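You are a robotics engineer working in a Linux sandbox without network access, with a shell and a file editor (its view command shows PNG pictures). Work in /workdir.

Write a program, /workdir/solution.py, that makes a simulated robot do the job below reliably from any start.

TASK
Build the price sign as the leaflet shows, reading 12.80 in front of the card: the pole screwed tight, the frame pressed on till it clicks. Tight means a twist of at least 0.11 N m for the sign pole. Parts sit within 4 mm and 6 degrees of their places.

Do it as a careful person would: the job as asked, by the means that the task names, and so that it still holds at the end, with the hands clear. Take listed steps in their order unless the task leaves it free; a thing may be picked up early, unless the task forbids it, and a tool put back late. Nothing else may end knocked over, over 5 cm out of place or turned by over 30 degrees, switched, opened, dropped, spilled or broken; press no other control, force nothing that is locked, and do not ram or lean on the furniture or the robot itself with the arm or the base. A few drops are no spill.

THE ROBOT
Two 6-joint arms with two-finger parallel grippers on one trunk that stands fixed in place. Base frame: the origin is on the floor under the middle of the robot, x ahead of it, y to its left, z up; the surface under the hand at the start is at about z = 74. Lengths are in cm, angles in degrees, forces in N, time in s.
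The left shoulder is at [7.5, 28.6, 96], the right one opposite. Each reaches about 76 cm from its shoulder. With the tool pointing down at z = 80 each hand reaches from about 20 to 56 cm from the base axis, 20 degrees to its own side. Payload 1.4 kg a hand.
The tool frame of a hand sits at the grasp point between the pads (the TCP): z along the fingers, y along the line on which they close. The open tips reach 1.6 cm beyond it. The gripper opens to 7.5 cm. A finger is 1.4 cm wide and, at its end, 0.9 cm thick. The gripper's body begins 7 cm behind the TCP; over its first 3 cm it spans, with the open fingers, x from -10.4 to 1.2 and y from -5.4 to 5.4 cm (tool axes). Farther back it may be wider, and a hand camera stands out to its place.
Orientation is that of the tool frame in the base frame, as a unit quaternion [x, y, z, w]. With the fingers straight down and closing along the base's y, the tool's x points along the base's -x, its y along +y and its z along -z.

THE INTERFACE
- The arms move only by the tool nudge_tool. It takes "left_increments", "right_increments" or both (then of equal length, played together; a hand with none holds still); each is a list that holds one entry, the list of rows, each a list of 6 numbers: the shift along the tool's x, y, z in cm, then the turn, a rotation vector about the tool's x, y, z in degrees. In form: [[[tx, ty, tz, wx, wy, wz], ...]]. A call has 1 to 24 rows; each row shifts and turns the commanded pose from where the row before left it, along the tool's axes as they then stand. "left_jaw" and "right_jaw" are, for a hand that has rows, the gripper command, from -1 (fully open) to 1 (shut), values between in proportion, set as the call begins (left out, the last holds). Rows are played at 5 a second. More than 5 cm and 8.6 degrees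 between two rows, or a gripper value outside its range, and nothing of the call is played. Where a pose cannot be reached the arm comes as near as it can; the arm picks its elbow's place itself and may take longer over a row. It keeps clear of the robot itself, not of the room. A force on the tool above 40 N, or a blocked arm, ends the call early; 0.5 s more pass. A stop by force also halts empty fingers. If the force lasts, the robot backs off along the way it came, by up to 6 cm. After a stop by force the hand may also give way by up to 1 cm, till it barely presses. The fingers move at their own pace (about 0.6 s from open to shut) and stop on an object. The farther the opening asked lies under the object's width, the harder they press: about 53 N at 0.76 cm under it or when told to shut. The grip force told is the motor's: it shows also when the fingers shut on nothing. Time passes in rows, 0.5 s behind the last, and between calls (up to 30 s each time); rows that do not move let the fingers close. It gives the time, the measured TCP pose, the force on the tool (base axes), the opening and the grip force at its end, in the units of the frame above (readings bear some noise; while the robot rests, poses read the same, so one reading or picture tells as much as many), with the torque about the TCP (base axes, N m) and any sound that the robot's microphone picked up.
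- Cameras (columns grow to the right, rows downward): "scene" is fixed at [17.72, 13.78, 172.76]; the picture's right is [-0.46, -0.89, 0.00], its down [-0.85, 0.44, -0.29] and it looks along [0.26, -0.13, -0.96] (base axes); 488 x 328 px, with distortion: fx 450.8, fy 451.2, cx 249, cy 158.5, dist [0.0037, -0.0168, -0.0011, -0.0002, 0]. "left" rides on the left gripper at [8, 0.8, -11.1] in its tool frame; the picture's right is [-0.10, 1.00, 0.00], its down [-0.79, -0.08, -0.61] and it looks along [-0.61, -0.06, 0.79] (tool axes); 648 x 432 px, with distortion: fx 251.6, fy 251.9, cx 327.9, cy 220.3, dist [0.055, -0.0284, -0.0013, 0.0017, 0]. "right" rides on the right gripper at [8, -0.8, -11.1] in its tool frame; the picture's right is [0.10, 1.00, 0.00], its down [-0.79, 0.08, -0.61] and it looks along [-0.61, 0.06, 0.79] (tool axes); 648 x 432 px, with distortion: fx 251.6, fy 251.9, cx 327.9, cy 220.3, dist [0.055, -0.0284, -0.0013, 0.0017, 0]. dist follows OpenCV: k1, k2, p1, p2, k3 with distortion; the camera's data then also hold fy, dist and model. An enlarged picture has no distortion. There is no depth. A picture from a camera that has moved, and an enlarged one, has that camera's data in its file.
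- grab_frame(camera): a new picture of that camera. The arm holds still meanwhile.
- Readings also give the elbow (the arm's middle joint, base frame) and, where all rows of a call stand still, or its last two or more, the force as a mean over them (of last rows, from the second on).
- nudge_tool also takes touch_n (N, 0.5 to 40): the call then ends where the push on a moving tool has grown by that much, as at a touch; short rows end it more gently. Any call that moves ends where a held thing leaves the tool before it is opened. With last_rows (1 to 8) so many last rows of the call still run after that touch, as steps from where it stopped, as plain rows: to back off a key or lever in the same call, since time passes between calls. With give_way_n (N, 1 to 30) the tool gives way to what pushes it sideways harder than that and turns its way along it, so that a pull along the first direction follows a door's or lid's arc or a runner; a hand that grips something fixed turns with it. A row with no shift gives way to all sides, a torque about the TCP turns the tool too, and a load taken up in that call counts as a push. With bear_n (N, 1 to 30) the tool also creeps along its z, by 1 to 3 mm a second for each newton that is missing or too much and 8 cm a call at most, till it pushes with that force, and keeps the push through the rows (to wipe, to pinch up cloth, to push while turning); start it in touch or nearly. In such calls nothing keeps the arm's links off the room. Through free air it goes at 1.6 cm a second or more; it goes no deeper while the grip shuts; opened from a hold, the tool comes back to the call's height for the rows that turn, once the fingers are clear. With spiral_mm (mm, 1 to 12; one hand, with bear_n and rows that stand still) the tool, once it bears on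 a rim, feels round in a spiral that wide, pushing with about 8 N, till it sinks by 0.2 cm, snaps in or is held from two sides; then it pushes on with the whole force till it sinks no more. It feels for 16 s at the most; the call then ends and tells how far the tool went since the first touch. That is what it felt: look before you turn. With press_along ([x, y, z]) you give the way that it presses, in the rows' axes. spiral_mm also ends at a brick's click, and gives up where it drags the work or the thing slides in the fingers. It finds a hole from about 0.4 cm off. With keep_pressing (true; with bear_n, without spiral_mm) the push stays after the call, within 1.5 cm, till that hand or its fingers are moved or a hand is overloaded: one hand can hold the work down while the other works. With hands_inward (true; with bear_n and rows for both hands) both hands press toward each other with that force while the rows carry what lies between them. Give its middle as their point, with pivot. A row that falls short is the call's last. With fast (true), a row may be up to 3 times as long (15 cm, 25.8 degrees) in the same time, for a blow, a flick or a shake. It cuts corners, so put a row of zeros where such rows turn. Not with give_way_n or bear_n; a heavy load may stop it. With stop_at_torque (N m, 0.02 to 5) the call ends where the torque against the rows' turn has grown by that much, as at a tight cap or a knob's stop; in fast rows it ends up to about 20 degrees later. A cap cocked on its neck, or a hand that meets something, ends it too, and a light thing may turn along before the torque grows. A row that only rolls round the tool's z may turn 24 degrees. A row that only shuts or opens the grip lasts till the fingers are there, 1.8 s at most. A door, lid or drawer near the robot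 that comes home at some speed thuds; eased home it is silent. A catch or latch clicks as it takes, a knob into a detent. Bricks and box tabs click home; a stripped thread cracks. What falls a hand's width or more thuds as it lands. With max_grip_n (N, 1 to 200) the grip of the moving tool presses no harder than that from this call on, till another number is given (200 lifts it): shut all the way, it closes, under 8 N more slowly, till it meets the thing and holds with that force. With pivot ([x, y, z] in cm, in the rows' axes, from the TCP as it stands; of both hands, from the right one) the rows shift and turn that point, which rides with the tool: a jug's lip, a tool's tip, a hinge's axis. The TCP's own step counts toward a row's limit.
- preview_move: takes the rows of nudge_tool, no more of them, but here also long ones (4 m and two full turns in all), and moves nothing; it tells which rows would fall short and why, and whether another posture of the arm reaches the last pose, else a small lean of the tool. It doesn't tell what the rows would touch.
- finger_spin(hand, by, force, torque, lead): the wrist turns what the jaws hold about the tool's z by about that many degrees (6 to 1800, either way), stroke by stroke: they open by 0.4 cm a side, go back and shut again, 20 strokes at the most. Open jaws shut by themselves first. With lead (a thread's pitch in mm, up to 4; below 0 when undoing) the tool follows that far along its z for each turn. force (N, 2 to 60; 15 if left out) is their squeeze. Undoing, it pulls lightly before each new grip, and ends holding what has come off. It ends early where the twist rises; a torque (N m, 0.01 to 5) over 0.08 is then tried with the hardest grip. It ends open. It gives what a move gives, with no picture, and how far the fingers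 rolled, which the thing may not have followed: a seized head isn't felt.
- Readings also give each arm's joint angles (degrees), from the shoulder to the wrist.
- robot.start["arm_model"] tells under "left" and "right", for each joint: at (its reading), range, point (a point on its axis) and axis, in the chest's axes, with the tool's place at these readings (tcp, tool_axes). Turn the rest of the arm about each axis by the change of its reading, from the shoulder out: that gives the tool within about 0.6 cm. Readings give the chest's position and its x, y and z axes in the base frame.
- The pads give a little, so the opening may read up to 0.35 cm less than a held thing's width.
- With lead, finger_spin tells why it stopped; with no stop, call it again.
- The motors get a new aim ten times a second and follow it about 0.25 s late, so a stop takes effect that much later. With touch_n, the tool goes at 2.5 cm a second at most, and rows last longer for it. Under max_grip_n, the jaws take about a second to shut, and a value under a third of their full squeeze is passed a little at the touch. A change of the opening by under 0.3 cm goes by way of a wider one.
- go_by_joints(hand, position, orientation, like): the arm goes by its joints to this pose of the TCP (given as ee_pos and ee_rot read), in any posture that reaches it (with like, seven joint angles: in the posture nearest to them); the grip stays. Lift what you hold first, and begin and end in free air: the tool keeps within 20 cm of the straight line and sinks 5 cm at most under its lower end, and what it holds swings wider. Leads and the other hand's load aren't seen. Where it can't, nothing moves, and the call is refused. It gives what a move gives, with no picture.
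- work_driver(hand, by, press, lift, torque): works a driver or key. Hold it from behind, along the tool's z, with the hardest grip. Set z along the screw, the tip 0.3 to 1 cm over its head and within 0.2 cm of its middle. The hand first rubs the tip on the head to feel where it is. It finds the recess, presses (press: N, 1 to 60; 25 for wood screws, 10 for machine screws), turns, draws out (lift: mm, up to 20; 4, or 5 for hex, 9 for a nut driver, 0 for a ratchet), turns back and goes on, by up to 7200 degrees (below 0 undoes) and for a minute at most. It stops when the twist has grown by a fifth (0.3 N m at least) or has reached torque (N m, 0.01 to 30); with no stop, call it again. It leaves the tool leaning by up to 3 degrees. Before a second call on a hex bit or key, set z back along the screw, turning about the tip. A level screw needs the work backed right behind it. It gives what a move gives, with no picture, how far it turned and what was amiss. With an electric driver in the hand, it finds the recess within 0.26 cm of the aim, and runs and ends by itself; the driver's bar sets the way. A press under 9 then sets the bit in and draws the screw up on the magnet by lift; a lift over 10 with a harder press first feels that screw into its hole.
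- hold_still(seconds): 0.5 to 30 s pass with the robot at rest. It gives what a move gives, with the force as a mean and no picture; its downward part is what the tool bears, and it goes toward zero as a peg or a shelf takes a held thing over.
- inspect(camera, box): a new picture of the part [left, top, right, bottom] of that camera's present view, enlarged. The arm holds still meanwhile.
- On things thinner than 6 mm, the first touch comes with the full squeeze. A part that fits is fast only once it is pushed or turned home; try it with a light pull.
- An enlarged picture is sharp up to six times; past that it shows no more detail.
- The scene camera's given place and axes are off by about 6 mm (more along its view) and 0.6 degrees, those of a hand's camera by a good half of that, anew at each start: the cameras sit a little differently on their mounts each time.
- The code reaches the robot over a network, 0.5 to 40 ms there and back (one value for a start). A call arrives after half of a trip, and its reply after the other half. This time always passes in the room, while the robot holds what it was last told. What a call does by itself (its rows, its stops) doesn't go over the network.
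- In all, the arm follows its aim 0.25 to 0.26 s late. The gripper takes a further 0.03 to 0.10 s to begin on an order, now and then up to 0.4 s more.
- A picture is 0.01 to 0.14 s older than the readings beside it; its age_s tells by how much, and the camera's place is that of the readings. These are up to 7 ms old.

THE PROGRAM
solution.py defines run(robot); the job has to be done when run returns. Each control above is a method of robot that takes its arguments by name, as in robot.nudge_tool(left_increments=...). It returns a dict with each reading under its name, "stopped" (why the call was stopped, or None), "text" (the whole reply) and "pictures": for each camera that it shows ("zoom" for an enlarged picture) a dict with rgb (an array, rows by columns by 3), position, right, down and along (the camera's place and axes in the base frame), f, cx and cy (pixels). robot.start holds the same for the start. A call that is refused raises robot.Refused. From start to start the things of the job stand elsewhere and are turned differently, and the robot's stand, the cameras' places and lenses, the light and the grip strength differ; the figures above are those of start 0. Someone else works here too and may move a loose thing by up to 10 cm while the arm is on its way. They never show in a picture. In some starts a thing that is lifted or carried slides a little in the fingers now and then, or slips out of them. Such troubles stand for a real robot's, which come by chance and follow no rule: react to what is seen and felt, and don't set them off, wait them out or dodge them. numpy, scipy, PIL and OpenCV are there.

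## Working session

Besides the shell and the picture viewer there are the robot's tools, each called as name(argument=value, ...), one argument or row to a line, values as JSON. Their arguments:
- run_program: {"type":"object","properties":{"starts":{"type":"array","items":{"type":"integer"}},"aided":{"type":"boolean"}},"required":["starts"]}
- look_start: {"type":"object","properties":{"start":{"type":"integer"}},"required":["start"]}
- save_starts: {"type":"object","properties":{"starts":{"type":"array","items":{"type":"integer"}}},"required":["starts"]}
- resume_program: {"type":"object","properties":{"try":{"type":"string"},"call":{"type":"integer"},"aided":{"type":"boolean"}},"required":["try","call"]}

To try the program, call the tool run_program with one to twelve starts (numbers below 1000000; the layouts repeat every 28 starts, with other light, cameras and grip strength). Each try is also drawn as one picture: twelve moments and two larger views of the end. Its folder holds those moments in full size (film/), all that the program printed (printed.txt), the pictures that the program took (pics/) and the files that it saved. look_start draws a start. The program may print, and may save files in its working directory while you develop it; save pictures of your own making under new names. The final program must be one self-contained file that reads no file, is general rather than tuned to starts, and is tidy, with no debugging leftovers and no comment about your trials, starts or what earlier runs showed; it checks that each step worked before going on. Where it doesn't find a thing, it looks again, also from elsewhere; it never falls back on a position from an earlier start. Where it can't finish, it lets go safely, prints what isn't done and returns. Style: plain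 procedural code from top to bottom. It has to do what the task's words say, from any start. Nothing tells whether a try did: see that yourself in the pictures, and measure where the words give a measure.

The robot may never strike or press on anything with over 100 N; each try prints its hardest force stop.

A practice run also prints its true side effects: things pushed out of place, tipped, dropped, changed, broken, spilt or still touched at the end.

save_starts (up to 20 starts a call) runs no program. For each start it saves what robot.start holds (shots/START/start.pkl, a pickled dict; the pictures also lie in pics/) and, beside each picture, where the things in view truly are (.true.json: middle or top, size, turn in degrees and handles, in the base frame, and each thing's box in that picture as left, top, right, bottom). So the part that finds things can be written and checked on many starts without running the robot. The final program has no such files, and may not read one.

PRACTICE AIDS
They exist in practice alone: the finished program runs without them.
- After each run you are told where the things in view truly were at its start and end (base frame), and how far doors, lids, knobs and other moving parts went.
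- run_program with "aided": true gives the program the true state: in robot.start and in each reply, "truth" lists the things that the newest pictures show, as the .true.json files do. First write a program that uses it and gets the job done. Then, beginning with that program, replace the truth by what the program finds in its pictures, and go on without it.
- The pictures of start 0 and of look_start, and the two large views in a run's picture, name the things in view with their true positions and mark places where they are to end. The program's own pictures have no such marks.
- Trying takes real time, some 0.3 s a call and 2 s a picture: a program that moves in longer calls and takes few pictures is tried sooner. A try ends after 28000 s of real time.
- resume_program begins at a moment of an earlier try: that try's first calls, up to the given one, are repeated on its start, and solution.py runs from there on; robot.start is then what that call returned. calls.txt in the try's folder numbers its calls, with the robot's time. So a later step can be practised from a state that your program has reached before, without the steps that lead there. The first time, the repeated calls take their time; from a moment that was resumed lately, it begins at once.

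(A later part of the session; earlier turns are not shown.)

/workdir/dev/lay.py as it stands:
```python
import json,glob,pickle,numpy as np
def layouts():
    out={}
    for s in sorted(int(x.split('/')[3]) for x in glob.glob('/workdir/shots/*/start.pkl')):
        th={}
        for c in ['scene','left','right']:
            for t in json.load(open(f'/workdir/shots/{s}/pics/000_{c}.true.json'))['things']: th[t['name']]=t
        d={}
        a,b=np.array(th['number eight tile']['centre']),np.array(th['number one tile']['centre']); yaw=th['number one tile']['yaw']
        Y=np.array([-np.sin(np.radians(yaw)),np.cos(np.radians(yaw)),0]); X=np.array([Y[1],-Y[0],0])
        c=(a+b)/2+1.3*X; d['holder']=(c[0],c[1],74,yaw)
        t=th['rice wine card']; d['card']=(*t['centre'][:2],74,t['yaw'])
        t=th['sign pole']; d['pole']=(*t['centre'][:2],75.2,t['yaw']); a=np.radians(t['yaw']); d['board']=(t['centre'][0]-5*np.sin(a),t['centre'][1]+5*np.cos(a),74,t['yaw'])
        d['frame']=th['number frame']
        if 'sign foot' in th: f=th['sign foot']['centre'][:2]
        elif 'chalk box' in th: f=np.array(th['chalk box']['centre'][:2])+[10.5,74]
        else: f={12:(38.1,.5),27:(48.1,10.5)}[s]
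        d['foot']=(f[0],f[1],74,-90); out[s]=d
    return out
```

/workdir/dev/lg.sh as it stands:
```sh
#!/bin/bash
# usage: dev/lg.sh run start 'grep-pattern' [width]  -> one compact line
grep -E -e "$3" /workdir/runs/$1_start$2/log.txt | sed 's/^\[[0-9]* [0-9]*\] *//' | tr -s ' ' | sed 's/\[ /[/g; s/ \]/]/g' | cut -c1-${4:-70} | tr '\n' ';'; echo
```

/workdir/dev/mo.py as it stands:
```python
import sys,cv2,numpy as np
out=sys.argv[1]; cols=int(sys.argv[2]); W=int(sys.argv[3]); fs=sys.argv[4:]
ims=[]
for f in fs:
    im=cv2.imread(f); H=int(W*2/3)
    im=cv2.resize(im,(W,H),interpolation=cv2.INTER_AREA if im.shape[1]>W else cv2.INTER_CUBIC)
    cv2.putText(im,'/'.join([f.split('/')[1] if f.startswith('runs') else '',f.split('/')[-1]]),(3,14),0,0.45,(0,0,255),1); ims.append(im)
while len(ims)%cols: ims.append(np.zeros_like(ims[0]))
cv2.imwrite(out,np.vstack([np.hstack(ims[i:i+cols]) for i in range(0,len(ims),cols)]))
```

```bash
cd /workdir; for s in 21 1; do echo == $s; dev/lg.sh 021 $s 'STEP|coarse|try|obs|FIND|digits' 90 | cut -c1-3500; done; python3 -c "
import sys; sys.path.insert(0,'dev')
from lay import layouts
L=layouts()
for s in (21,1): print(s, L[s])
"
```

```text
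== 21
obs 1 l f847 lF-1=0.89 lF1=0.90 0.2s;obs 2 r f851 rF-1=0.89 rF1=0.79 0.2s;obs 3 l f252 0.2s;coarse dark 33.5 0.5 -90 0.80;try foot 0.79 43 show 1.00 [33.34 0.48 74.] -90 [-0. -0. 1.];obs 4 l f252 foot=0.51 0.1s;obs 5 l f252 0.0s;coarse dark 66.5 9.0 -90 0.55;coarse dark 58.0 -9.5 -90 0.46;coarse dark 62.5 -11.5 -90 0.43;try foot 0.36 -6 show 0.92 [67.06 9.46 74.] -90 [0. -0. 1.];try foot 0.31 -12 show 1.00 [57.99 -9.33 74.] -90 [0. -0. 1.];try foot 0.39 -4 show 0.93 [62.72 -11.35 74.] -90 [0. -0. 1.];obs 6 l f252 0.0s;coarse dark 33.0 0.5 -90 0.79;try foot 0.79 32 show 1.00 [33.01 0.12 74.] -90 [-0. -0. 1.];obs 7 l f252 foot=0.83 0.2s;obs 8 l f252 foot=0.79 0.1s;coarse dark 32.0 16.5 -97.5 0.77;coarse dark 46.5 33.0 -180.0 0.71;coarse dark 30.5 8.0 -112.5 0.66;try frame 0.83 139 show 0.98 [31.72 17.12 75.34] -90 [-0. -0. 1.];try frame 0.48 9 show 1.00 [32.05 16.59 74.22] 88 [-0.01 -0.01 1.];try frame 0.63 54 show 1.00 [36.2 16.25 75.39] -90 [-1. 0.01 -0.05];try frame 0.50 7 show 1.00 [28.96 16.46 75.43] 88 [1. -0.03 0.09];try frame 0.49 7 show 1.00 [28.93 16.94 75.11] -90 [1. -0.01 0.02];try frame 0.61 52 show 1.00 [36.24 15.99 75.22] 90 [-1. -0. -0.05];try frame 0.28 -42 show 1.00 [46.13 32.81 73.95] -180 [0.01 0. 1.];try frame 0.29 -43 show 1.00 [45.86 32.53 73.73] -0 [-0. 0.01 1.];try frame 0.48 4 show 1.00 [46.62 30.11 74.17] 179 [-0. 0.96 0.3];try frame 0.44 -3 show 1.00 [46.63 37.01 75.95] -1 [0. -0.97 -0.23];try frame 0.33 -31 show 1.00 [46.67 36.79 75.26] 180 [0. -1. -0.02];try frame 0.28 -26 show 1.00 [45.93 29.55 75.78] -0 [0. 1. -0.1];try frame 0.22 -85 show 1.00 [30.13 8.53 74.13] -112 [0.01 -0. 1.];try frame 0.19 -92 show 1.00 [30.64 8.56 74.24] 63 [-0.01 -0. 1.];try frame 0.31 -42 show 1.00 [34.49 7.6 76.13] -115 [-0.89 0.41 -0.18];try frame 0.30 -23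 show 1.00 [27.89 9.77 74.9] 65 [0.89 -0.41 0.18];try frame 0.27 -35 show 1.00 [27.39 9.55 75.44] -112 [0.92 -0.37 0.12];try frame 0.26 -65 show 1.00 [34.72 7.75 76.2] 62 [-0.88 0.46 -0.13];obs 9 l f252 foot=0.85 frame=0.80 0.2s;try frame 0.83 217 show 1.00 [31.56 17.09 75.27] -90 [-0. -0. 1.];try frame 0.46 7 show 1.00 [31.56 17.07 75.23] 90 [0.01 0.01 1.];try frame 0.42 -15 show 1.00 [36.03 16.46 77.04] -90 [-0.98 0. -0.18];try frame 0.56 28 show 1.00 [29.76 16.92 75.56] 90 [1. 0. -0.01];try frame 0.43 -6 show 1.00 [28.92 16.04 75.94] -90 [1. -0. -0.08];try frame 0.36 -52 show 1.00 [36.61 17.41 75.61] 90 [-1. 0. -0.09];obs 10 l f252 foot=0.85 frame=0.81 0.2s;obs 11 l f252 foot=0.86 frame=0.80 0.2s;obs 12 l f252 foot=0.75 frame=0.84 0.2s;obs 13 l f252 foot=0.67 frame=0.73 0.2s;coarse wood 28.0 17.0 -90.0 0.53;coarse wood 22.5 17.0 -90.0 0.43;try board 0.75 29 show 0.97 [27.09 17.15 74.01] -90 [0. 0. 1.];try board 0.60 14 show 0.97 [27.07 17.15 74.01] 90 [-0. 0. 1.];try board 0.53 7 show 1.00 [23.63 17.14 74.01] -90 [-0. -0. 1.];try board 0.56 10 show 1.00 [23.62 17.15 74.01] 90 [-0. 0. 1.];obs 14 l f252 foot=0.87 frame=0.79 board=0.72 pole=0.88 0.8s;obs 15 r f252 frame=0.74 board=0.87 pole=0.69 0.3s;coarse dark 33.0 -0.5 -90 0.92;try foot 0.80 35 show 1.00 [33.2 0.16 74.] -90 [0. 0. 1.];obs 15 r f252 foot=0.79 0.1s;obs 16 r f252 foot=0.82 frame=0.75 board=0.81 pole=0.67 0.5s;coarse wood 26.0 -20.5 -90.0 0.56;try rack 0.76 30 show 0.87 [26.22 -20.45 74.] -95 [0. -0. 1.];obs 17 r f252 foot=0.80 rack=0.65 tile0=0.84 tile1=0.89 tile2=0.92 tile3=0.90 tile4=0.89 t;obs 18 r f252 foot=0.85 frame=0.80 board=0.83 rack=0.62 tile4=0.95 tile5=0.93 0.3s;coarse print 42.5 -21.5 -97.5 0.61;tr
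== 1
obs 1 l f847 lF-1=0.88 lF1=0.89 0.2s;obs 2 r f847 rF-1=0.87 rF1=0.86 0.1s;obs 3 l f252 0.1s;coarse dark 55.5 0.0 -90 0.58;coarse dark 62.0 17.0 -90 0.58;coarse dark 32.5 7.0 -90 0.44;try foot 0.51 3 show 0.72 [55.72 0.3 74.] -90 [0. 0. 1.];try foot 0.30 -12 show 0.90 [61.59 16.73 74.] -90 [-0. -0. 1.];try foot 0.73 28 show 0.72 [32.99 6.77 74.] -90 [0. -0. 1.];obs 4 l f252 foot=0.80 0.2s;obs 5 l f252 foot=0.85 0.1s;coarse dark 41.5 25.0 -22.5 0.66;coarse dark 46.0 39.0 -180.0 0.58;coarse dark 45.5 20.5 -30.0 0.55;try frame 0.46 3 show 1.00 [41.41 24.63 74.06] -37 [-0.01 -0.02 1.];try frame 0.49 9 show 1.00 [41.72 24.28 74.81] 144 [-0.02 0. 1.];try frame 0.54 22 show 1.00 [43.51 27.77 75.97] -37 [-0.6 -0.8 0.01];try frame 0.40 -7 show 1.00 [39.07 22.15 75.9] 148 [0.53 0.84 -0.08];try frame 0.35 -15 show 1.00 [39.03 21.54 75.73] -25 [0.42 0.91 -0.03];try frame 0.32 -36 show 1.00 [42.76 28.47 75.55] 153 [-0.45 -0.89 0.01];try frame 0.28 -38 show 1.00 [46.32 38.88 73.86] -179 [0.01 0. 1.];try frame 0.29 -35 show 1.00 [46.38 38.82 73.88] 5 [0.01 -0. 1.];try frame 0.38 -8 show 1.00 [45.61 35.48 75.78] -180 [-0. 1. -0.08];try frame 0.44 -3 show 1.00 [46.06 42.85 75.92] -0 [0. -0.97 -0.25];try frame 0.33 -29 show 1.00 [46.08 42.67 75.23] -180 [0.01 -1. -0.02];try frame 0.31 -20 show 1.00 [45.41 35.45 75.75] 0 [-0. 1. -0.1];try frame 0.35 -18 show 0.94 [45.74 20.49 74.93] -36 [-0.01 -0. 1.];try frame 0.40 -9 show 0.91 [45.84 20.47 74.72] 143 [-0.01 -0. 1.];try frame 0.40 -9 show 1.00 [47.71 23.96 75.91] -36 [-0.59 -0.81 -0.06];try frame 0.38 -6 show 1.00 [42.98 18.73 75.34] 143 [0.59 0.8 0.09];try frame 0.39 -7 show 0.97 [44.67 17.55 76.05] -36 [0.59 0.81 -0.03];try frame 0.32 -22 show 0.98 [49.2 23.03 75.95] 146 [-0.56 -0.83 -0.02];obs 6 l f252 0.1s;coarse dark 53.0 38.0 -180.0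 0.59;coarse dark 55.5 29.5 -157.5 0.53;coarse dark 48.5 38.0 -7.5 0.51;try frame 0.29 -32 show 0.89 [52.92 37.86 73.99] -179 [-0. 0.01 1.];try frame 0.32 -30 show 0.94 [52.56 37.79 74.11] 1 [-0. 0.01 1.];try frame 0.51 5 show 0.97 [53.11 34.63 76.15] -179 [-0.01 0.99 -0.12];try frame 0.40 -10 show 0.94 [52.86 42.28 75.34] -0 [-0.01 -0.99 0.15];try frame 0.40 -11 show 0.92 [53.25 42.41 75.38] -179 [0.01 -0.99 0.15];try frame 0.43 -3 show 0.98 [52.7 34.56 76.09] 1 [-0.01 0.99 -0.12];try frame 0.24 -34 show 1.00 [55.95 29.27 74.2] -165 [0.01 0. 1.];try frame 0.21 -41 show 1.00 [55.47 29.52 74.75] 21 [0. 0. 1.];try frame 0.24 -37 show 1.00 [56.98 26.12 75.57] -154 [-0.44 0.9 -0.];try frame 0.27 -15 show 1.00 [54.34 32.6 75.73] 26 [0.44 -0.9 -0.02];try frame 0.29 -16 show 1.00 [53.99 32.49 75.64] -154 [0.43 -0.9 -0.02];try frame 0.24 -37 show 1.00 [58.16 26.17 75.85] 24 [-0.4 0.92 0.02];try frame 0.30 -37 show 0.96 [49.38 37.78 74.34] 1 [-0.01 0.01 1.];try frame 0.25 -49 show 0.97 [48.99 37.65 74.76] 178 [-0. 0. 1.];try frame 0.38 -18 show 0.95 [48.42 42.16 75.38] -2 [-0.04 -0.99 0.16];try frame 0.49 4 show 0.98 [48.75 34.52 76.18] 179 [0.02 0.99 -0.13];try frame 0.39 -8 show 0.98 [48.39 34.51 76.08] -1 [0.02 0.99 -0.12];try frame 0.40 -14 show 0.98 [48.49 42.04 76.63] 178 [-0.02 -0.96 -0.26];obs 7 l f252 foot=0.92 0.1s;coarse dark 36.5 28.0 -37.5 0.97;try frame 0.67 51 show 1.00 [36.17 28.18 74.09] -40 [-0. -0.02 1.];try frame 0.83 92 show 1.00 [36.21 28.16 74.15] 141 [0.01 0. 1.];try frame 0.71 56 show 1.00 [38.73 30.79 76.16] -39 [-0.63 -0.77 -0.07];try frame 0.61 17 show 1.00 [34.4 25.42 75.6] 141 [0.63 0.77 0.06];try frame 0.56 14 show 1.00 [34.36 25.41 75.67] -39 [0.63 
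21 {'holder': (np.float64(26.586697534428048), np.float64(-19.84505310751927), 74, -95.0), 'card': (42.9, -20.4, 74, -102.0), 'pole': (22.2, 17.4, 75.2, -90.0), 'board': (np.float64(27.2), np.float64(17.4), 74, -90.0), 'frame': {'name': 'number frame', 'centre': [31.7, 17.4, 78.2], 'size': [17.6, 3.0, 6.1], 'yaw': -90.0, 'tilt': 0, 'foot_top_z': [75.2, 81.3], 'box': [572, 125, 703, 164]}, 'foot': (33.1, 0.5, 74, -90)}
1 {'holder': (np.float64(27.691671437437897), np.float64(-14.799640204719815), 74, -106.0), 'card': (43.0, -22.3, 74, -86.0), 'pole': (22.3, 21.7, 75.2, -75.0), 'board': (np.float64(27.12962913144534), np.float64(22.994095225512602), 74, -75.0), 'frame': {'name': 'number frame', 'centre': [36.2, 27.2, 77.0], 'size': [17.6, 3.0, 6.1], 'yaw': 140.0, 'tilt': 0, 'foot_top_z': [74.0, 80.1], 'box': [604, 114, 729, 222]}, 'foot': (33.1, 5.5, 74, -90)}
```

```bash
cd /workdir; for s in 21 1; do echo == $s; grep -v 'try frame' runs/021_start$s/log.txt | sed 's/^\[[0-9]* [0-9]*\] *//' | tr -s ' ' | cut -c1-150 | awk '/coarse print/{f=1} f' | head -32; done
```

```text
== 21
coarse print 42.5 -21.5 -97.5 0.61
try easel 0.81 28 show 1.00 [ 42.8 -21.11 74. ] -102 [-0. 0. 1.]
obs 19 r f252 foot=0.84 frame=0.71 board=0.87 pole=0.70 rack=0.74 tile0=0.71 tile1=0.80 tile2=0.89 tile4=0.83 tile5=0.88 tile6=0.90 easel=0.68 card=0.
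obs 20 r f252 foot=0.82 frame=0.73 board=0.84 pole=0.49 rack=0.65 tile0=0.93 tile1=0.98 tile2=0.99 tile3=0.95 tile4=0.85 tile5=0.88 tile6=0.89 easel=0
obs 21 r f766 foot=0.92 rack=0.67 tile0=0.85 tile1=0.99 tile2=0.99 tile3=0.92 tile4=0.86 tile5=0.91 tile6=0.85 0.4s
digits [6 6 4 4] [0.95 0.44 0.65 0.95]
obs 22 r f252 foot=0.82 frame=0.72 board=0.82 rack=0.64 tile0=0.93 tile1=0.99 tile2=0.99 tile3=0.94 tile4=0.85 tile5=0.87 tile6=0.83 easel=0.86 card=0
obs 23 r f696 rack=0.68 tile0=0.86 tile1=1.00 tile2=0.99 tile3=0.92 tile4=0.90 tile5=0.92 tile6=0.89 0.3s
digits [6 6 0 4] [0.95 0.44 0.69 0.95]
obs 24 r f252 foot=0.90 frame=0.75 board=0.83 pole=0.69 rack=0.64 tile0=0.93 tile1=0.98 tile2=0.98 tile3=0.96 tile4=0.86 tile5=0.89 tile6=0.89 easel=0
obs 25 r f543 foot=0.92 rack=0.67 tile0=0.91 tile1=0.99 tile2=0.99 tile3=0.91 tile4=0.92 tile5=0.94 tile6=0.92 easel=0.86 card=0.81 0.4s
digits [6 6 0 4] [0.95 0.44 0.69 0.95]
obs 26 r f252 foot=0.79 rack=0.66 tile0=0.85 tile1=0.91 tile2=0.89 tile3=0.81 tile4=0.88 tile5=0.96 tile6=0.96 easel=0.86 card=0.85 0.5s
obs 27 r f507 foot=0.90 rack=0.69 tile0=0.88 tile1=0.92 tile2=0.94 tile3=0.92 tile4=0.89 tile5=0.93 tile6=0.93 easel=0.88 card=0.94 0.5s
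digits [6 6 0 4] [0.95 0.44 0.69 0.95]
STEP survey False
obs 28 l f860 lF-1=0.70 lF1=0.90 0.1s
obs 29 r f847 rF-1=0.89 rF1=0.78 0.1s
obs 30 l f252 frame=0.76 board=0.68 rack=0.83 tile0=0.83 tile1=0.75 tile2=0.77 tile3=0.75 tile4=0.77 tile5=0.72 tile6=0.59 easel=0.86 card=0.87 0.5s
coarse dark 32.5 0.0 -90 0.78
try foot 0.79 43 show 1.00 [32.87 0.01 74. ] -90 [ 0. -0. 1.]
obs 31 l f252 foot=0.80 frame=0.85 board=0.80 rack=0.83 tile0=0.87 tile1=0.78 tile2=0.77 tile3=0.53 tile4=0.73 tile5=0.68 tile6=0.61 easel=0.87 card=0
obs 32 l f252 foot=0.79 board=0.61 rack=0.91 tile0=0.97 tile4=0.69 tile5=0.65 easel=0.88 card=0.77 0.3s
coarse dark 32.0 16.0 -97.5 0.81
coarse dark 46.5 32.5 -180.0 0.70
obs 33 l f252 foot=0.84 frame=0.81 board=0.77 pole=0.87 rack=0.85 tile0=0.75 tile1=0.62 tile2=0.65 tile3=0.60 tile4=0.54 tile5=0.63 tile6=0.59 easel=0
obs 34 l f252 foot=0.84 frame=0.81 board=0.69 pole=0.88 rack=0.90 easel=0.86 card=0.75 0.5s
obs 35 l f252 foot=0.85 frame=0.81 rack=0.86 tile0=0.80 tile1=0.74 tile2=0.64 tile3=0.58 tile4=0.53 tile5=0.59 tile6=0.54 easel=0.88 card=0.88 0.7s
obs 36 l f252 foot=0.76 frame=0.84 easel=0.90 card=0.54 0.3s
obs 37 l f252 foot=0.69 frame=0.74 0.3s
coarse wood 28.0 17.0 -90.0 0.53
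coarse wood 23.0 17.0 -90.0 0.43
== 1
coarse print 43.0 -21.5 -90.0 0.71
try easel 0.81 33 show 1.00 [ 43.19 -22.02 74. ] -87 [-0. -0. 1.]
obs 16 r f252 foot=0.86 frame=0.75 board=0.89 pole=0.74 rack=0.79 tile0=0.71 tile1=0.75 tile2=0.83 tile3=0.90 tile4=0.84 tile5=0.87 tile6=0.89 easel=0
obs 17 r f252 foot=0.84 frame=0.84 board=0.87 rack=0.67 tile0=0.95 tile1=0.99 tile2=0.99 tile3=0.97 tile4=0.89 tile5=0.92 tile6=0.92 easel=0.81 card=0
obs 18 r f766 rack=0.71 tile0=0.87 tile1=0.97 tile2=1.00 tile3=0.93 tile4=0.84 tile5=0.90 tile6=0.86 0.4s
digits [6 6 2 4] [0.95 0.43 0.64 0.95]
obs 19 r f252 foot=0.86 board=0.94 rack=0.68 tile0=0.92 tile1=0.99 tile2=0.99 tile3=0.95 tile4=0.88 tile5=0.91 tile6=0.89 easel=0.88 card=0.77 0.7s
obs 20 r f702 rack=0.72 tile0=0.88 tile1=0.96 tile2=0.99 tile3=0.93 tile4=0.84 tile5=0.91 tile6=0.88 0.3s
digits [6 3 0 4] [0.96 0.52 0.69 0.95]
obs 21 r f252 foot=0.81 frame=0.82 board=0.85 pole=0.68 rack=0.67 tile0=0.92 tile1=0.97 tile2=0.98 tile3=0.97 tile4=0.90 tile5=0.93 tile6=0.93 easel=0
obs 22 r f548 foot=0.83 rack=0.71 tile0=0.93 tile1=0.98 tile2=0.98 tile3=0.91 tile4=0.91 tile5=0.93 tile6=0.91 easel=0.85 0.4s
digits [6 3 0 4] [0.96 0.52 0.69 0.95]
obs 23 r f252 foot=0.90 rack=0.70 tile0=0.89 tile1=0.93 tile2=0.95 tile3=0.92 tile4=0.90 tile5=0.98 tile6=0.98 easel=0.87 card=0.89 0.6s
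obs 24 r f511 foot=0.89 rack=0.73 tile0=0.89 tile1=0.95 tile2=0.95 tile3=0.94 tile4=0.90 tile5=0.95 tile6=0.93 easel=0.85 card=0.92 0.4s
digits [6 3 0 4] [0.96 0.52 0.69 0.95]
STEP survey False
obs 25 l f860 lF-1=0.84 lF1=0.89 0.1s
obs 26 r f869 rF-1=0.89 rF1=0.80 0.1s
obs 27 l f252 frame=0.96 rack=0.81 tile0=0.83 tile1=0.83 tile2=0.79 tile3=0.65 tile4=0.68 tile5=0.68 tile6=0.57 easel=0.80 card=0.53 0.5s
coarse dark 64.5 15.5 -90 0.68
coarse dark 57.5 -3.0 -90 0.54
try foot 0.33 -9 show 0.96 [65.94 14.19 74. ] -90 [-0. 0. 1.]
try foot 0.34 -8 show 0.99 [57.54 -1.74 74. ] -90 [-0. -0. 1.]
obs 28 l f252 frame=0.94 easel=0.81 card=0.79 0.2s
coarse dark 57.5 -1.0 -90 0.59
try foot 0.35 -8 show 1.00 [57.62 -0.54 74. ] -90 [-0. -0. 1.]
obs 29 l f252 rack=0.85 tile0=0.78 tile4=0.61 tile5=0.60 tile6=0.63 easel=0.83 card=0.65 0.4s
coarse dark 33.5 6.5 -90 0.96
try foot 0.80 41 show 1.00 [33.4 6.1 74. ] -90 [ 0. -0. 1.]
obs 30 l f252 foot=0.82 frame=0.94 board=0.64 rack=0.88 tile0=0.84 tile1=0.69 tile2=0.63 tile3=0.69 tile4=0.59 tile5=0.64 tile6=0.57 easel=0.95 0.7s
obs 31 l f252 foot=0.85 board=0.62 rack=0.92 tile4=0.49 easel=0.82 card=0.59 0.3s
coarse dark 38.5 27.0 -52.5 0.68
```

```bash
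cd /workdir; python3 dev/mo.py /tmp/m.png 2 500 runs/021_start21/o021.jpg runs/021_start21/o025.jpg runs/021_start21/o020.jpg runs/021_start1/o018.jpg
```

```text
(no output)
```

View /tmp/m.png

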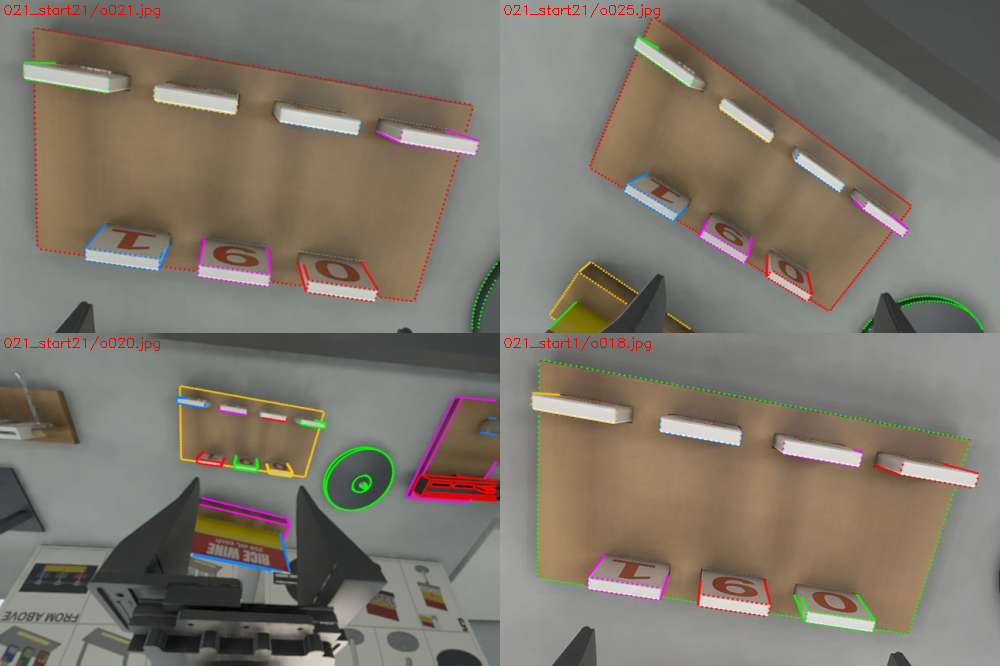

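```bash
cd /workdir; grep -v -E 'try |coarse' runs/021_start6/log.txt | sed 's/^\[\([0-9]*\) [0-9]*\] */\1 /' | tr -s ' ' | grep -v ' obs ' | cut -c1-130 | head -120
```

```text
36 digits [6 3 0 4] [0.95 0.94 0.91 0.95]
36 STEP survey True
36 spot 1.9 [-10. 4. 0.]
36 choose foot 0.4 [-0.24 -0.43 3.75] [ 0.2 0.36 -0.91]
47 gap foot 0.7
55 foot off [ 0.49 0.32 -0.02]
55 STEP place_foot True
55 choose pole 0.0 [0. 0. 7.7] [-0. 0. -1.]
73 gap pole 2.1
88 above pole [-0.02 0.25 0.39]
89 touch [ 0.03 0.06 -0.59]
91 seen [-0. 0.08 -0.57]
91 STEP start_pole True
154 nudge_tool {'stop_at_torque': 0.2} | STOP stopped in row 9 (left hand): the torque grew by the amount asked; the commanded pos
156 twist 0.36
160 STEP screw_pole True
160 choose frame 2.4 [-0. 0.33 5.99] [ 0. -0.85 -0.53]
181 gap frame 1.17
199 above frame [-0.02 0.03 0.33]
200 touch [-0.29 -0.04 -1.21]
202 seen [-0.26 0.03 -1.24]
202 STEP start_frame True
203 nudge_tool {} | heard: snap ['heard']
228 gap frame 2.94
228 stroke [75.08 64.35 53.63 42.9 32.18 21.45 10.73 0. ]
236 press 6 [-0.48 0.02 9.05] snap
237 press 11 [-0.37 -0.06 8.97] snap
242 in pole frame [-0.46 0.18 9.08] [0.27 0.02 2.18]
242 STEP press_frame True
242 choose tile 6 0.4 [0. 0. 5.2] [-0.79 0. -0.62]
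255 gap tile 6 0.48
274 above tile 6 [0.01 0.03 0.21]
275 touch [ 0.19 -0.06 -0.8 ]
277 seen [ 0.23 -0.05 -0.86]
280 in frame tile 6 [-6.49 -0.72 2.94] [ 0.19 -0.55 -0.31]
285 in frame tile 6 [-6.47 -0.68 3.1 ] [ 0.38 -1.01 -0.12]
285 STEP fit_tile 0 True
285 choose tile 3 0.3 [0. 0. 5.2] [-0.79 0. -0.62]
296 gap tile 3 0.51
319 above tile 3 [-0.13 -0.02 0.44]
320 touch [-0.08 -0.19 -0.08]
325 seen [ 0.04 -0. -0.57]
328 in frame tile 3 [-2.62 -0.76 2.89] [ 0.01 -0.23 -0.2 ]
333 in frame tile 3 [-2.68 -0.72 3.14] [-0.18 0.16 -0.34]
333 STEP fit_tile 1 True
333 choose tile 0 0.1 [0. 0. 5.2] [-0.5 0. -0.87]
345 gap tile 0 0.47
361 above tile 0 [ 0.01 -0.02 0.31]
362 touch [ 0.09 0.05 -0.55]
364 seen [ 0.04 0.04 -0.51]
367 in frame tile 0 [ 2.69 -0.72 2.94] [ 0.19 -0.35 -0.18]
372 in frame tile 0 [ 2.63 -0.69 2.97] [-0.03 -0.55 -0.62]
372 STEP fit_tile 2 True
372 choose tile 4 0.1 [0. 0. 5.2] [-0.5 0. -0.87]
389 gap tile 4 0.49
407 above tile 4 [-0.05 0.01 0.38]
408 touch [ 0.01 -0.08 -0.04]
412 seen [-0.06 0.03 -0.4 ]
415 in frame tile 4 [ 6.63 -0.71 2.95] [ 0.13 0.12 -0.04]
420 in frame tile 4 [ 6.55 -0.7 3.01] [-0.29 -0.13 -0.32]
420 STEP fit_tile 3 True
420 choose card 2.8 [ 3. 0. 11.] [-0.82 0.28 -0.5 ]
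431 gap card 0.19
453 above card [0.02 0.23 0.4 ]
454 touch [ 0.16 0.26 -0.35]
456 seen [ 0.18 0.37 -0.31]
459 in frame card [0.21 1.31 4.09] [ 0.25 0.52 -0.89]
460 in frame card [0.24 1.27 4.11] [ 0.34 0.39 -0.86]
461 in frame card [0.18 1.29 4.1 ] [ 0.54 0.28 -0.98]
462 in frame card [0.23 1.29 4.03] [ 0.4 0.31 -0.9 ]
463 in frame card [0.21 1.26 4.07] [ 0.62 0.27 -0.84]
464 in frame card [0.26 1.25 3.97] [ 0.61 0.26 -0.84]
464 STEP fit_card False
483 above card [-0.13 0.16 0.48]
484 touch [-0.17 0.19 -0.38]
486 seen [-0.18 0.26 -0.31]
489 in frame card [0.07 1.15 4.17] [ 0.88 0.36 -0.23]
490 in frame card [0.09 1.16 4.18] [ 1.16 0.68 -0.17]
491 in frame card [0.01 1.13 4.18] [ 1. 0.57 -0.1 ]
492 in frame card [0.06 1.13 4.08] [ 0.61 0.3 -0.18]
493 in frame card [0.01 1.1 4.11] [ 0.95 0.53 -0.16]
494 in frame card [0.05 1.07 3.98] [ 0.71 0.44 -0.23]
494 STEP fit_card False
513 above card [-0.01 0.11 0.21]
514 touch [-0.03 0.07 -0.24]
523 seen [-0.05 0.18 -0.21]
532 above card [-0.12 0.08 0.38]
533 touch [-0.13 0.1 -0.24]
542 seen [-0.14 0.16 -0.21]
555 above card [-0.12 0.12 0.27]
556 touch [-0.08 0.1 -0.28]
565 seen [-0.11 0.22 -0.21]
576 above card [0.04 0.13 0.47]
577 touch [ 0.13 0.16 -0.26]
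586 seen [ 0.12 0.2 -0.17]
599 above card [-0.27 0.12 0.22]
600 touch [-0.08 0.1 -0.29]
609 seen [ 0.02 0.17 -0.24]
622 above card [-0.02 0.09 0.35]
623 touch [ 0.14 0.08 -0.29]
632 seen [ 0.09 0.19 -0.27]
637 above card [-0.05 0.12 0.34]
638 touch [-0.08 0.15 -0.34]
647 seen [-0.04 0.17 -0.26]
660 above card [-0.2 0.11 0.3 ]
661 touch [ 0.03 0.09 -0.33]
670 seen [ 0.04 0.16 -0.27]
683 above card [0.06 0.09 0.28]
684 touch [ 0.2 0.16 -0.38]
686 seen [ 0.18 0.21 -0.3 ]
686 STEP fit_card False
```

```bash
cd /workdir; grep -E '^\[(42[0-9]|43[0-9]|44[0-9]|45[0-9]) ' runs/021_start6/log.txt | tr -s ' ' | sed 's/tile[0-9]=[0-9.]* //g' | cut -c1-130 | head -40; ls runs/021_start6 | grep -v -E '^[ov][0-9]'; cat runs/021_start6/printed.txt | head
```

```text
[420 560] obs 109 l f1533 frame=0.76 0.1s
[420 560] in frame tile 4 [ 6.55 -0.7 3.01] [-0.29 -0.13 -0.32]
[420 560] STEP fit_tile 3 True
[420 560] choose card 2.8 [ 3. 0. 11.] [-0.82 0.28 -0.5 ]
[423 565] obs 110 r f252 foot=0.73 frame=0.90 board=0.75 pole=0.73 rack=0.82 easel=0.83 card=0.80 0.4s
[426 567] obs 111 r f577 foot=0.66 board=0.75 rack=0.85 easel=0.82 card=0.83 0.2s
[429 569] obs 112 r f252 foot=0.66 frame=0.92 board=0.83 pole=0.75 rack=0.84 easel=0.77 card=0.78 0.6s
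[431 572] gap card 0.19
[433 575] obs 113 r f252 foot=0.72 frame=0.93 board=0.80 pole=0.71 rack=0.83 easel=0.03 card=0.18 0.7s
[435 580] obs 114 r f252 frame=0.65 card=0.13 0.2s
[438 581] obs 115 l f864 frame=0.75 easel=0.38 0.2s
[439 581] obs 116 r f252 frame=0.85 card=0.09 0.2s
[447 588] obs 117 l f1402 frame=0.68 easel=0.43 card=0.44 0.2s
[448 588] obs 118 r f741 frame=0.75 card=0.07 0.3s
[453 592] above card [0.02 0.23 0.4 ]
[454 594] touch [ 0.16 0.26 -0.35]
[455 594] obs 119 l f1426 frame=0.73 easel=0.36 card=0.26 0.2s
[456 594] obs 120 r f741 frame=0.80 card=0.05 0.2s
[456 594] seen [ 0.18 0.37 -0.31]
[459 599] in frame card [0.21 1.31 4.09] [ 0.25 0.52 -0.89]
calls.txt
ck_fit_tile0.pkl
ck_fit_tile1.pkl
ck_fit_tile2.pkl
ck_fit_tile3.pkl
ck_place_foot.pkl
ck_press_frame.pkl
ck_screw_pole.pkl
ck_start_frame.pkl
ck_start_pole.pkl
ck_survey.pkl
film
film.png
log.txt
pics
printed.txt
solution.py
FAILED fit_card []
```

```bash
cd /workdir; python3 dev/mo.py /tmp/m.png 3 430 runs/021_start6/o11{2,3,4,5,6,7}.jpg
```

```text
(no output)
```

View /tmp/m.png

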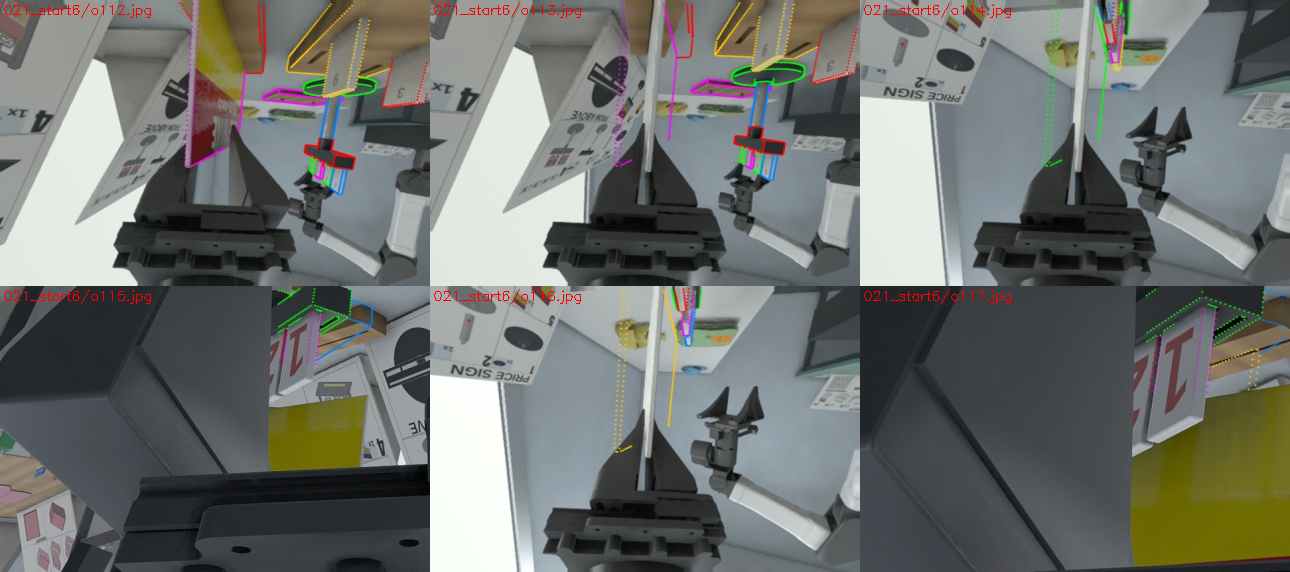

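```bash
cd /workdir; grep -v -E 'try |coarse' runs/021_start13/log.txt | sed 's/^\[\([0-9]*\) [0-9]*\] */\1 /' | tr -s ' ' | grep -v ' obs ' | cut -c1-110 | head -90
```

```text
32 digits [6 3 0 4] [0.96 0.95 0.93 0.95]
32 STEP survey True
32 spot 0.2 [0. 0. 0.]
32 STEP place_foot True
32 choose pole 0.0 [0. 0. 7.7] [ 0. 0. -1.]
42 gap pole 2.1
60 above pole [0.03 0.03 0.46]
61 touch [-0.07 0.1 -0.2 ]
65 seen [-0.17 0.05 -0.55]
65 STEP start_pole True
124 nudge_tool {'stop_at_torque': 0.2} | STOP stopped in row 8 (left hand): the torque grew by the amount aske
126 twist 0.31
130 STEP screw_pole True
130 choose frame 1468.9 [-0. -1.78 5.86] [ 0. 0.91 -0.42]
130 choose frame 1.8 [ 4.5 -0.6 3.5] [ 0.5 0.87 -0. ]
153 gap frame 2.02
164 STEP start_frame False
164 choose frame 0.0 [-0. -1.61 6.12] [ 0. 0.77 -0.64]
184 gap frame 1.18
203 above frame [0.04 0.01 0.31]
204 touch [ 0.03 -0.02 -0.53]
206 seen [-0. 0.09 -0.51]
206 STEP start_frame True
207 nudge_tool {} | heard: snap ['heard']
225 gap frame 2.95
225 stroke [-0.46 0. ]
227 press 6 [ 0.05 -0.01 8.95] snap
228 press 11 [ 0.04 -0.04 8.91] snap
233 in pole frame [-0.04 -0.07 9.1 ] [-0.15 0.32 -0.36]
233 STEP press_frame True
233 choose tile 6 0.3 [0. 0. 5.2] [-0.79 0. -0.62]
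248 gap tile 6 0.5
270 above tile 6 [-0.05 0.06 0.65]
271 touch [ 0.14 0.09 -0.21]
274 seen [ 0.1 -0.02 -0.43]
277 in frame tile 6 [-6.46 -0.81 2.97] [-0.02 -0.42 0.05]
282 in frame tile 6 [-6.51 -0.74 3.05] [-0.1 0.26 -0.08]
282 STEP fit_tile 0 True
282 choose tile 3 0.3 [0. 0. 5.2] [-0.71 0. -0.71]
294 gap tile 3 0.49
308 above tile 3 [ 0.02 -0.03 0.33]
309 touch [ 0.1 -0.01 -0.56]
311 seen [ 0.11 -0.02 -0.52]
314 in frame tile 3 [-2.64 -0.74 3.03] [ 0.04 -0.03 -0.09]
319 in frame tile 3 [-2.63 -0.65 3.09] [-0.27 0.6 -0.54]
319 STEP fit_tile 1 True
319 choose tile 0 0.9 [0. 0. 5.2] [-0.6 0. -0.8]
337 gap tile 0 0.02
339 FIND AGAIN tile 0 rack
343 STEP fit_tile 2 False
343 choose tile 0 0.1 [0. 0. 5.2] [-0.5 0. -0.87]
354 gap tile 0 0.49
372 above tile 0 [-0. 0.03 0.23]
373 touch [0.08 0.02 0.02]
382 seen [0.13 0.12 0.02]
390 above tile 0 [-0.02 0.04 0.29]
391 touch [-0.01 0.02 -0.02]
400 seen [0.05 0.16 0. ]
410 above tile 0 [ 0. -0.03 0.26]
411 touch [ 0.08 -0.03 0.02]
420 seen [0.06 0.12 0.01]
430 above tile 0 [0.03 0.02 0.15]
431 touch [ 0.09 -0. 0.03]
440 seen [0.08 0.07 0.04]
444 above tile 0 [-0.09 -0.02 0.35]
445 touch [-0.08 -0.01 0.01]
454 seen [-0. 0.13 0.05]
465 above tile 0 [ 0.08 -0.03 0.55]
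466 touch [ 0.17 -0.03 0.03]
475 seen [0.25 0.13 0.04]
486 above tile 0 [-0.05 0.16 0.3 ]
487 touch [-0.01 0.14 0.02]
496 seen [0.02 0.27 0.03]
507 above tile 0 [-0.08 -0.19 0.34]
508 touch [-0.07 -0.21 0.01]
517 seen [0.09 0.03 0.06]
527 above tile 0 [0.09 0.04 0.32]
528 touch [ 0.07 -0.06 0.07]
537 seen [0.12 0.21 0.01]
537 STEP fit_tile 2 False
550 above tile 0 [ 0.02 -0.01 0.28]
551 touch [ 0.04 -0.12 -0.06]
560 seen [ 0.07 0.05 -0.04]
572 above tile 0 [-0.05 0.18 0.38]
573 touch [-0.06 0.12 -0.03]
582 seen [0. 0.28 0.01]
595 above tile 0 [-0.02 -0.04 0.39]
596 touch [ 0.02 -0.08 -0.05]
605 seen [ 0.11 0.1 -0. ]
615 above tile 0 [ 0.09 -0.02 0.19]
```

```bash
cd /workdir; grep -E '^\[(319|32[0-9]|33[0-9]|34[0-9]|35[0-9]|36[0-9]|37[0-9]|38[0-2]) ' runs/021_start13/log.txt | tr -s ' ' | cut -c1-170 | head -40; sed -n '320,340p' runs/021_start13/calls.txt | cut -c1-150
```

```text
[319 439] obs 83 l f1526 frame=0.80 tile6=0.72 easel=0.82 card=0.72 0.2s
[319 439] in frame tile 3 [-2.63 -0.65 3.09] [-0.27 0.6 -0.54]
[319 439] STEP fit_tile 1 True
[319 439] choose tile 0 0.9 [0. 0. 5.2] [-0.6 0. -0.8]
[322 443] obs 84 r f252 foot=0.87 board=0.38 pole=0.58 rack=0.77 tile0=0.90 tile1=0.84 tile4=0.69 tile5=0.75 easel=0.91 card=0.95 0.6s
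[323 443] obs 85 r f756 foot=0.76 pole=0.53 rack=0.82 tile0=0.87 tile1=0.90 0.3s
[330 449] obs 86 r f252 foot=0.48 frame=0.27 board=0.45 pole=0.29 rack=0.68 tile0=0.34 tile1=0.25 tile2=0.37 tile4=0.45 tile5=0.18 easel=0.27 card=0.51 0.5s
[337 456] gap tile 0 0.02
[339 459] FIND AGAIN tile 0 rack
[341 462] obs 87 r f252 foot=0.93 frame=0.51 board=0.31 easel=0.92 card=0.81 0.2s
[341 462] coarse wood 36.0 -10.0 -82.5 0.77
[341 462] try rack 0.83 53 show 1.00 [ 36.25 -10.15 74. ] -87 [-0. -0. 1.]
[343 465] obs 88 r f252 foot=0.87 frame=0.64 board=0.30 pole=0.76 rack=0.71 tile0=0.90 tile1=0.93 tile2=0.95 tile4=0.74 tile5=0.82 easel=0.90 card=0.73 0.7s
[343 465] STEP fit_tile 2 False
[343 465] choose tile 0 0.1 [0. 0. 5.2] [-0.5 0. -0.87]
[346 468] obs 89 r f252 foot=0.82 frame=0.67 board=0.21 pole=0.74 rack=0.77 tile0=0.79 tile1=0.93 tile4=0.81 tile5=0.77 easel=0.92 card=0.88 0.5s
[349 470] obs 90 r f811 foot=0.64 pole=0.51 rack=0.86 tile0=0.73 tile1=0.90 0.1s
[352 472] obs 91 r f252 foot=0.80 frame=0.28 board=0.62 pole=0.73 rack=0.80 tile0=0.48 tile1=0.76 tile2=0.91 tile4=0.74 tile5=0.65 easel=0.91 card=0.85 0.5s
[354 476] gap tile 0 0.49
[356 478] obs 92 r f252 foot=0.83 frame=0.71 board=0.31 pole=0.74 rack=0.78 tile0=0.80 tile1=0.20 tile2=0.85 tile4=0.80 tile5=0.07 easel=0.92 card=0.88 0.5s
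[359 482] obs 93 r f252 foot=0.63 frame=0.26 board=0.16 tile0=0.94 tile3=0.39 card=0.97 0.3s
[360 482] obs 94 l f848 frame=0.27 rack=0.84 tile6=0.38 easel=0.86 card=0.56 0.2s
[361 482] obs 95 r f252 foot=0.67 frame=0.27 board=0.05 tile0=0.95 tile3=0.39 card=0.97 0.3s
[366 487] obs 96 l f1380 frame=0.19 tile6=0.35 0.1s
[367 487] obs 97 r f929 frame=0.16 board=0.03 tile0=0.98 tile3=0.27 0.2s
[372 491] above tile 0 [-0. 0.03 0.23]
[373 493] touch [0.08 0.02 0.02]
[381 500] obs 98 l f1402 frame=0.20 tile6=0.37 0.1s
[382 500] obs 99 r f934 frame=0.16 board=0.03 tile0=0.99 0.2s
[382 500] seen [0.13 0.12 0.02]
320 441.7 s nudge_tool
321 442.6 s nudge_tool
322 442.6 s grab_frame
323 443.3 s inspect
324 445.1 s nudge_tool
325 445.9 s nudge_tool
326 446.6 s nudge_tool
327 447.4 s nudge_tool
328 448.1 s nudge_tool
329 448.8 s nudge_tool
330 448.9 s grab_frame
331 450.1 s nudge_tool
332 450.9 s nudge_tool
333 451.6 s nudge_tool
334 452.4 s nudge_tool
335 453.1 s nudge_tool
336 454.4 s nudge_tool
337 455.6 s nudge_tool
338 456.9 s nudge_tool
339 459.1 s nudge_tool
340 461.9 s nudge_tool
```

```bash
cd /workdir; python3 dev/mo.py /tmp/m.png 3 430 runs/021_start13/o08{4,5,6,8}.jpg runs/021_start13/o09{3,7}.jpg
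```

```text
(no output)
```

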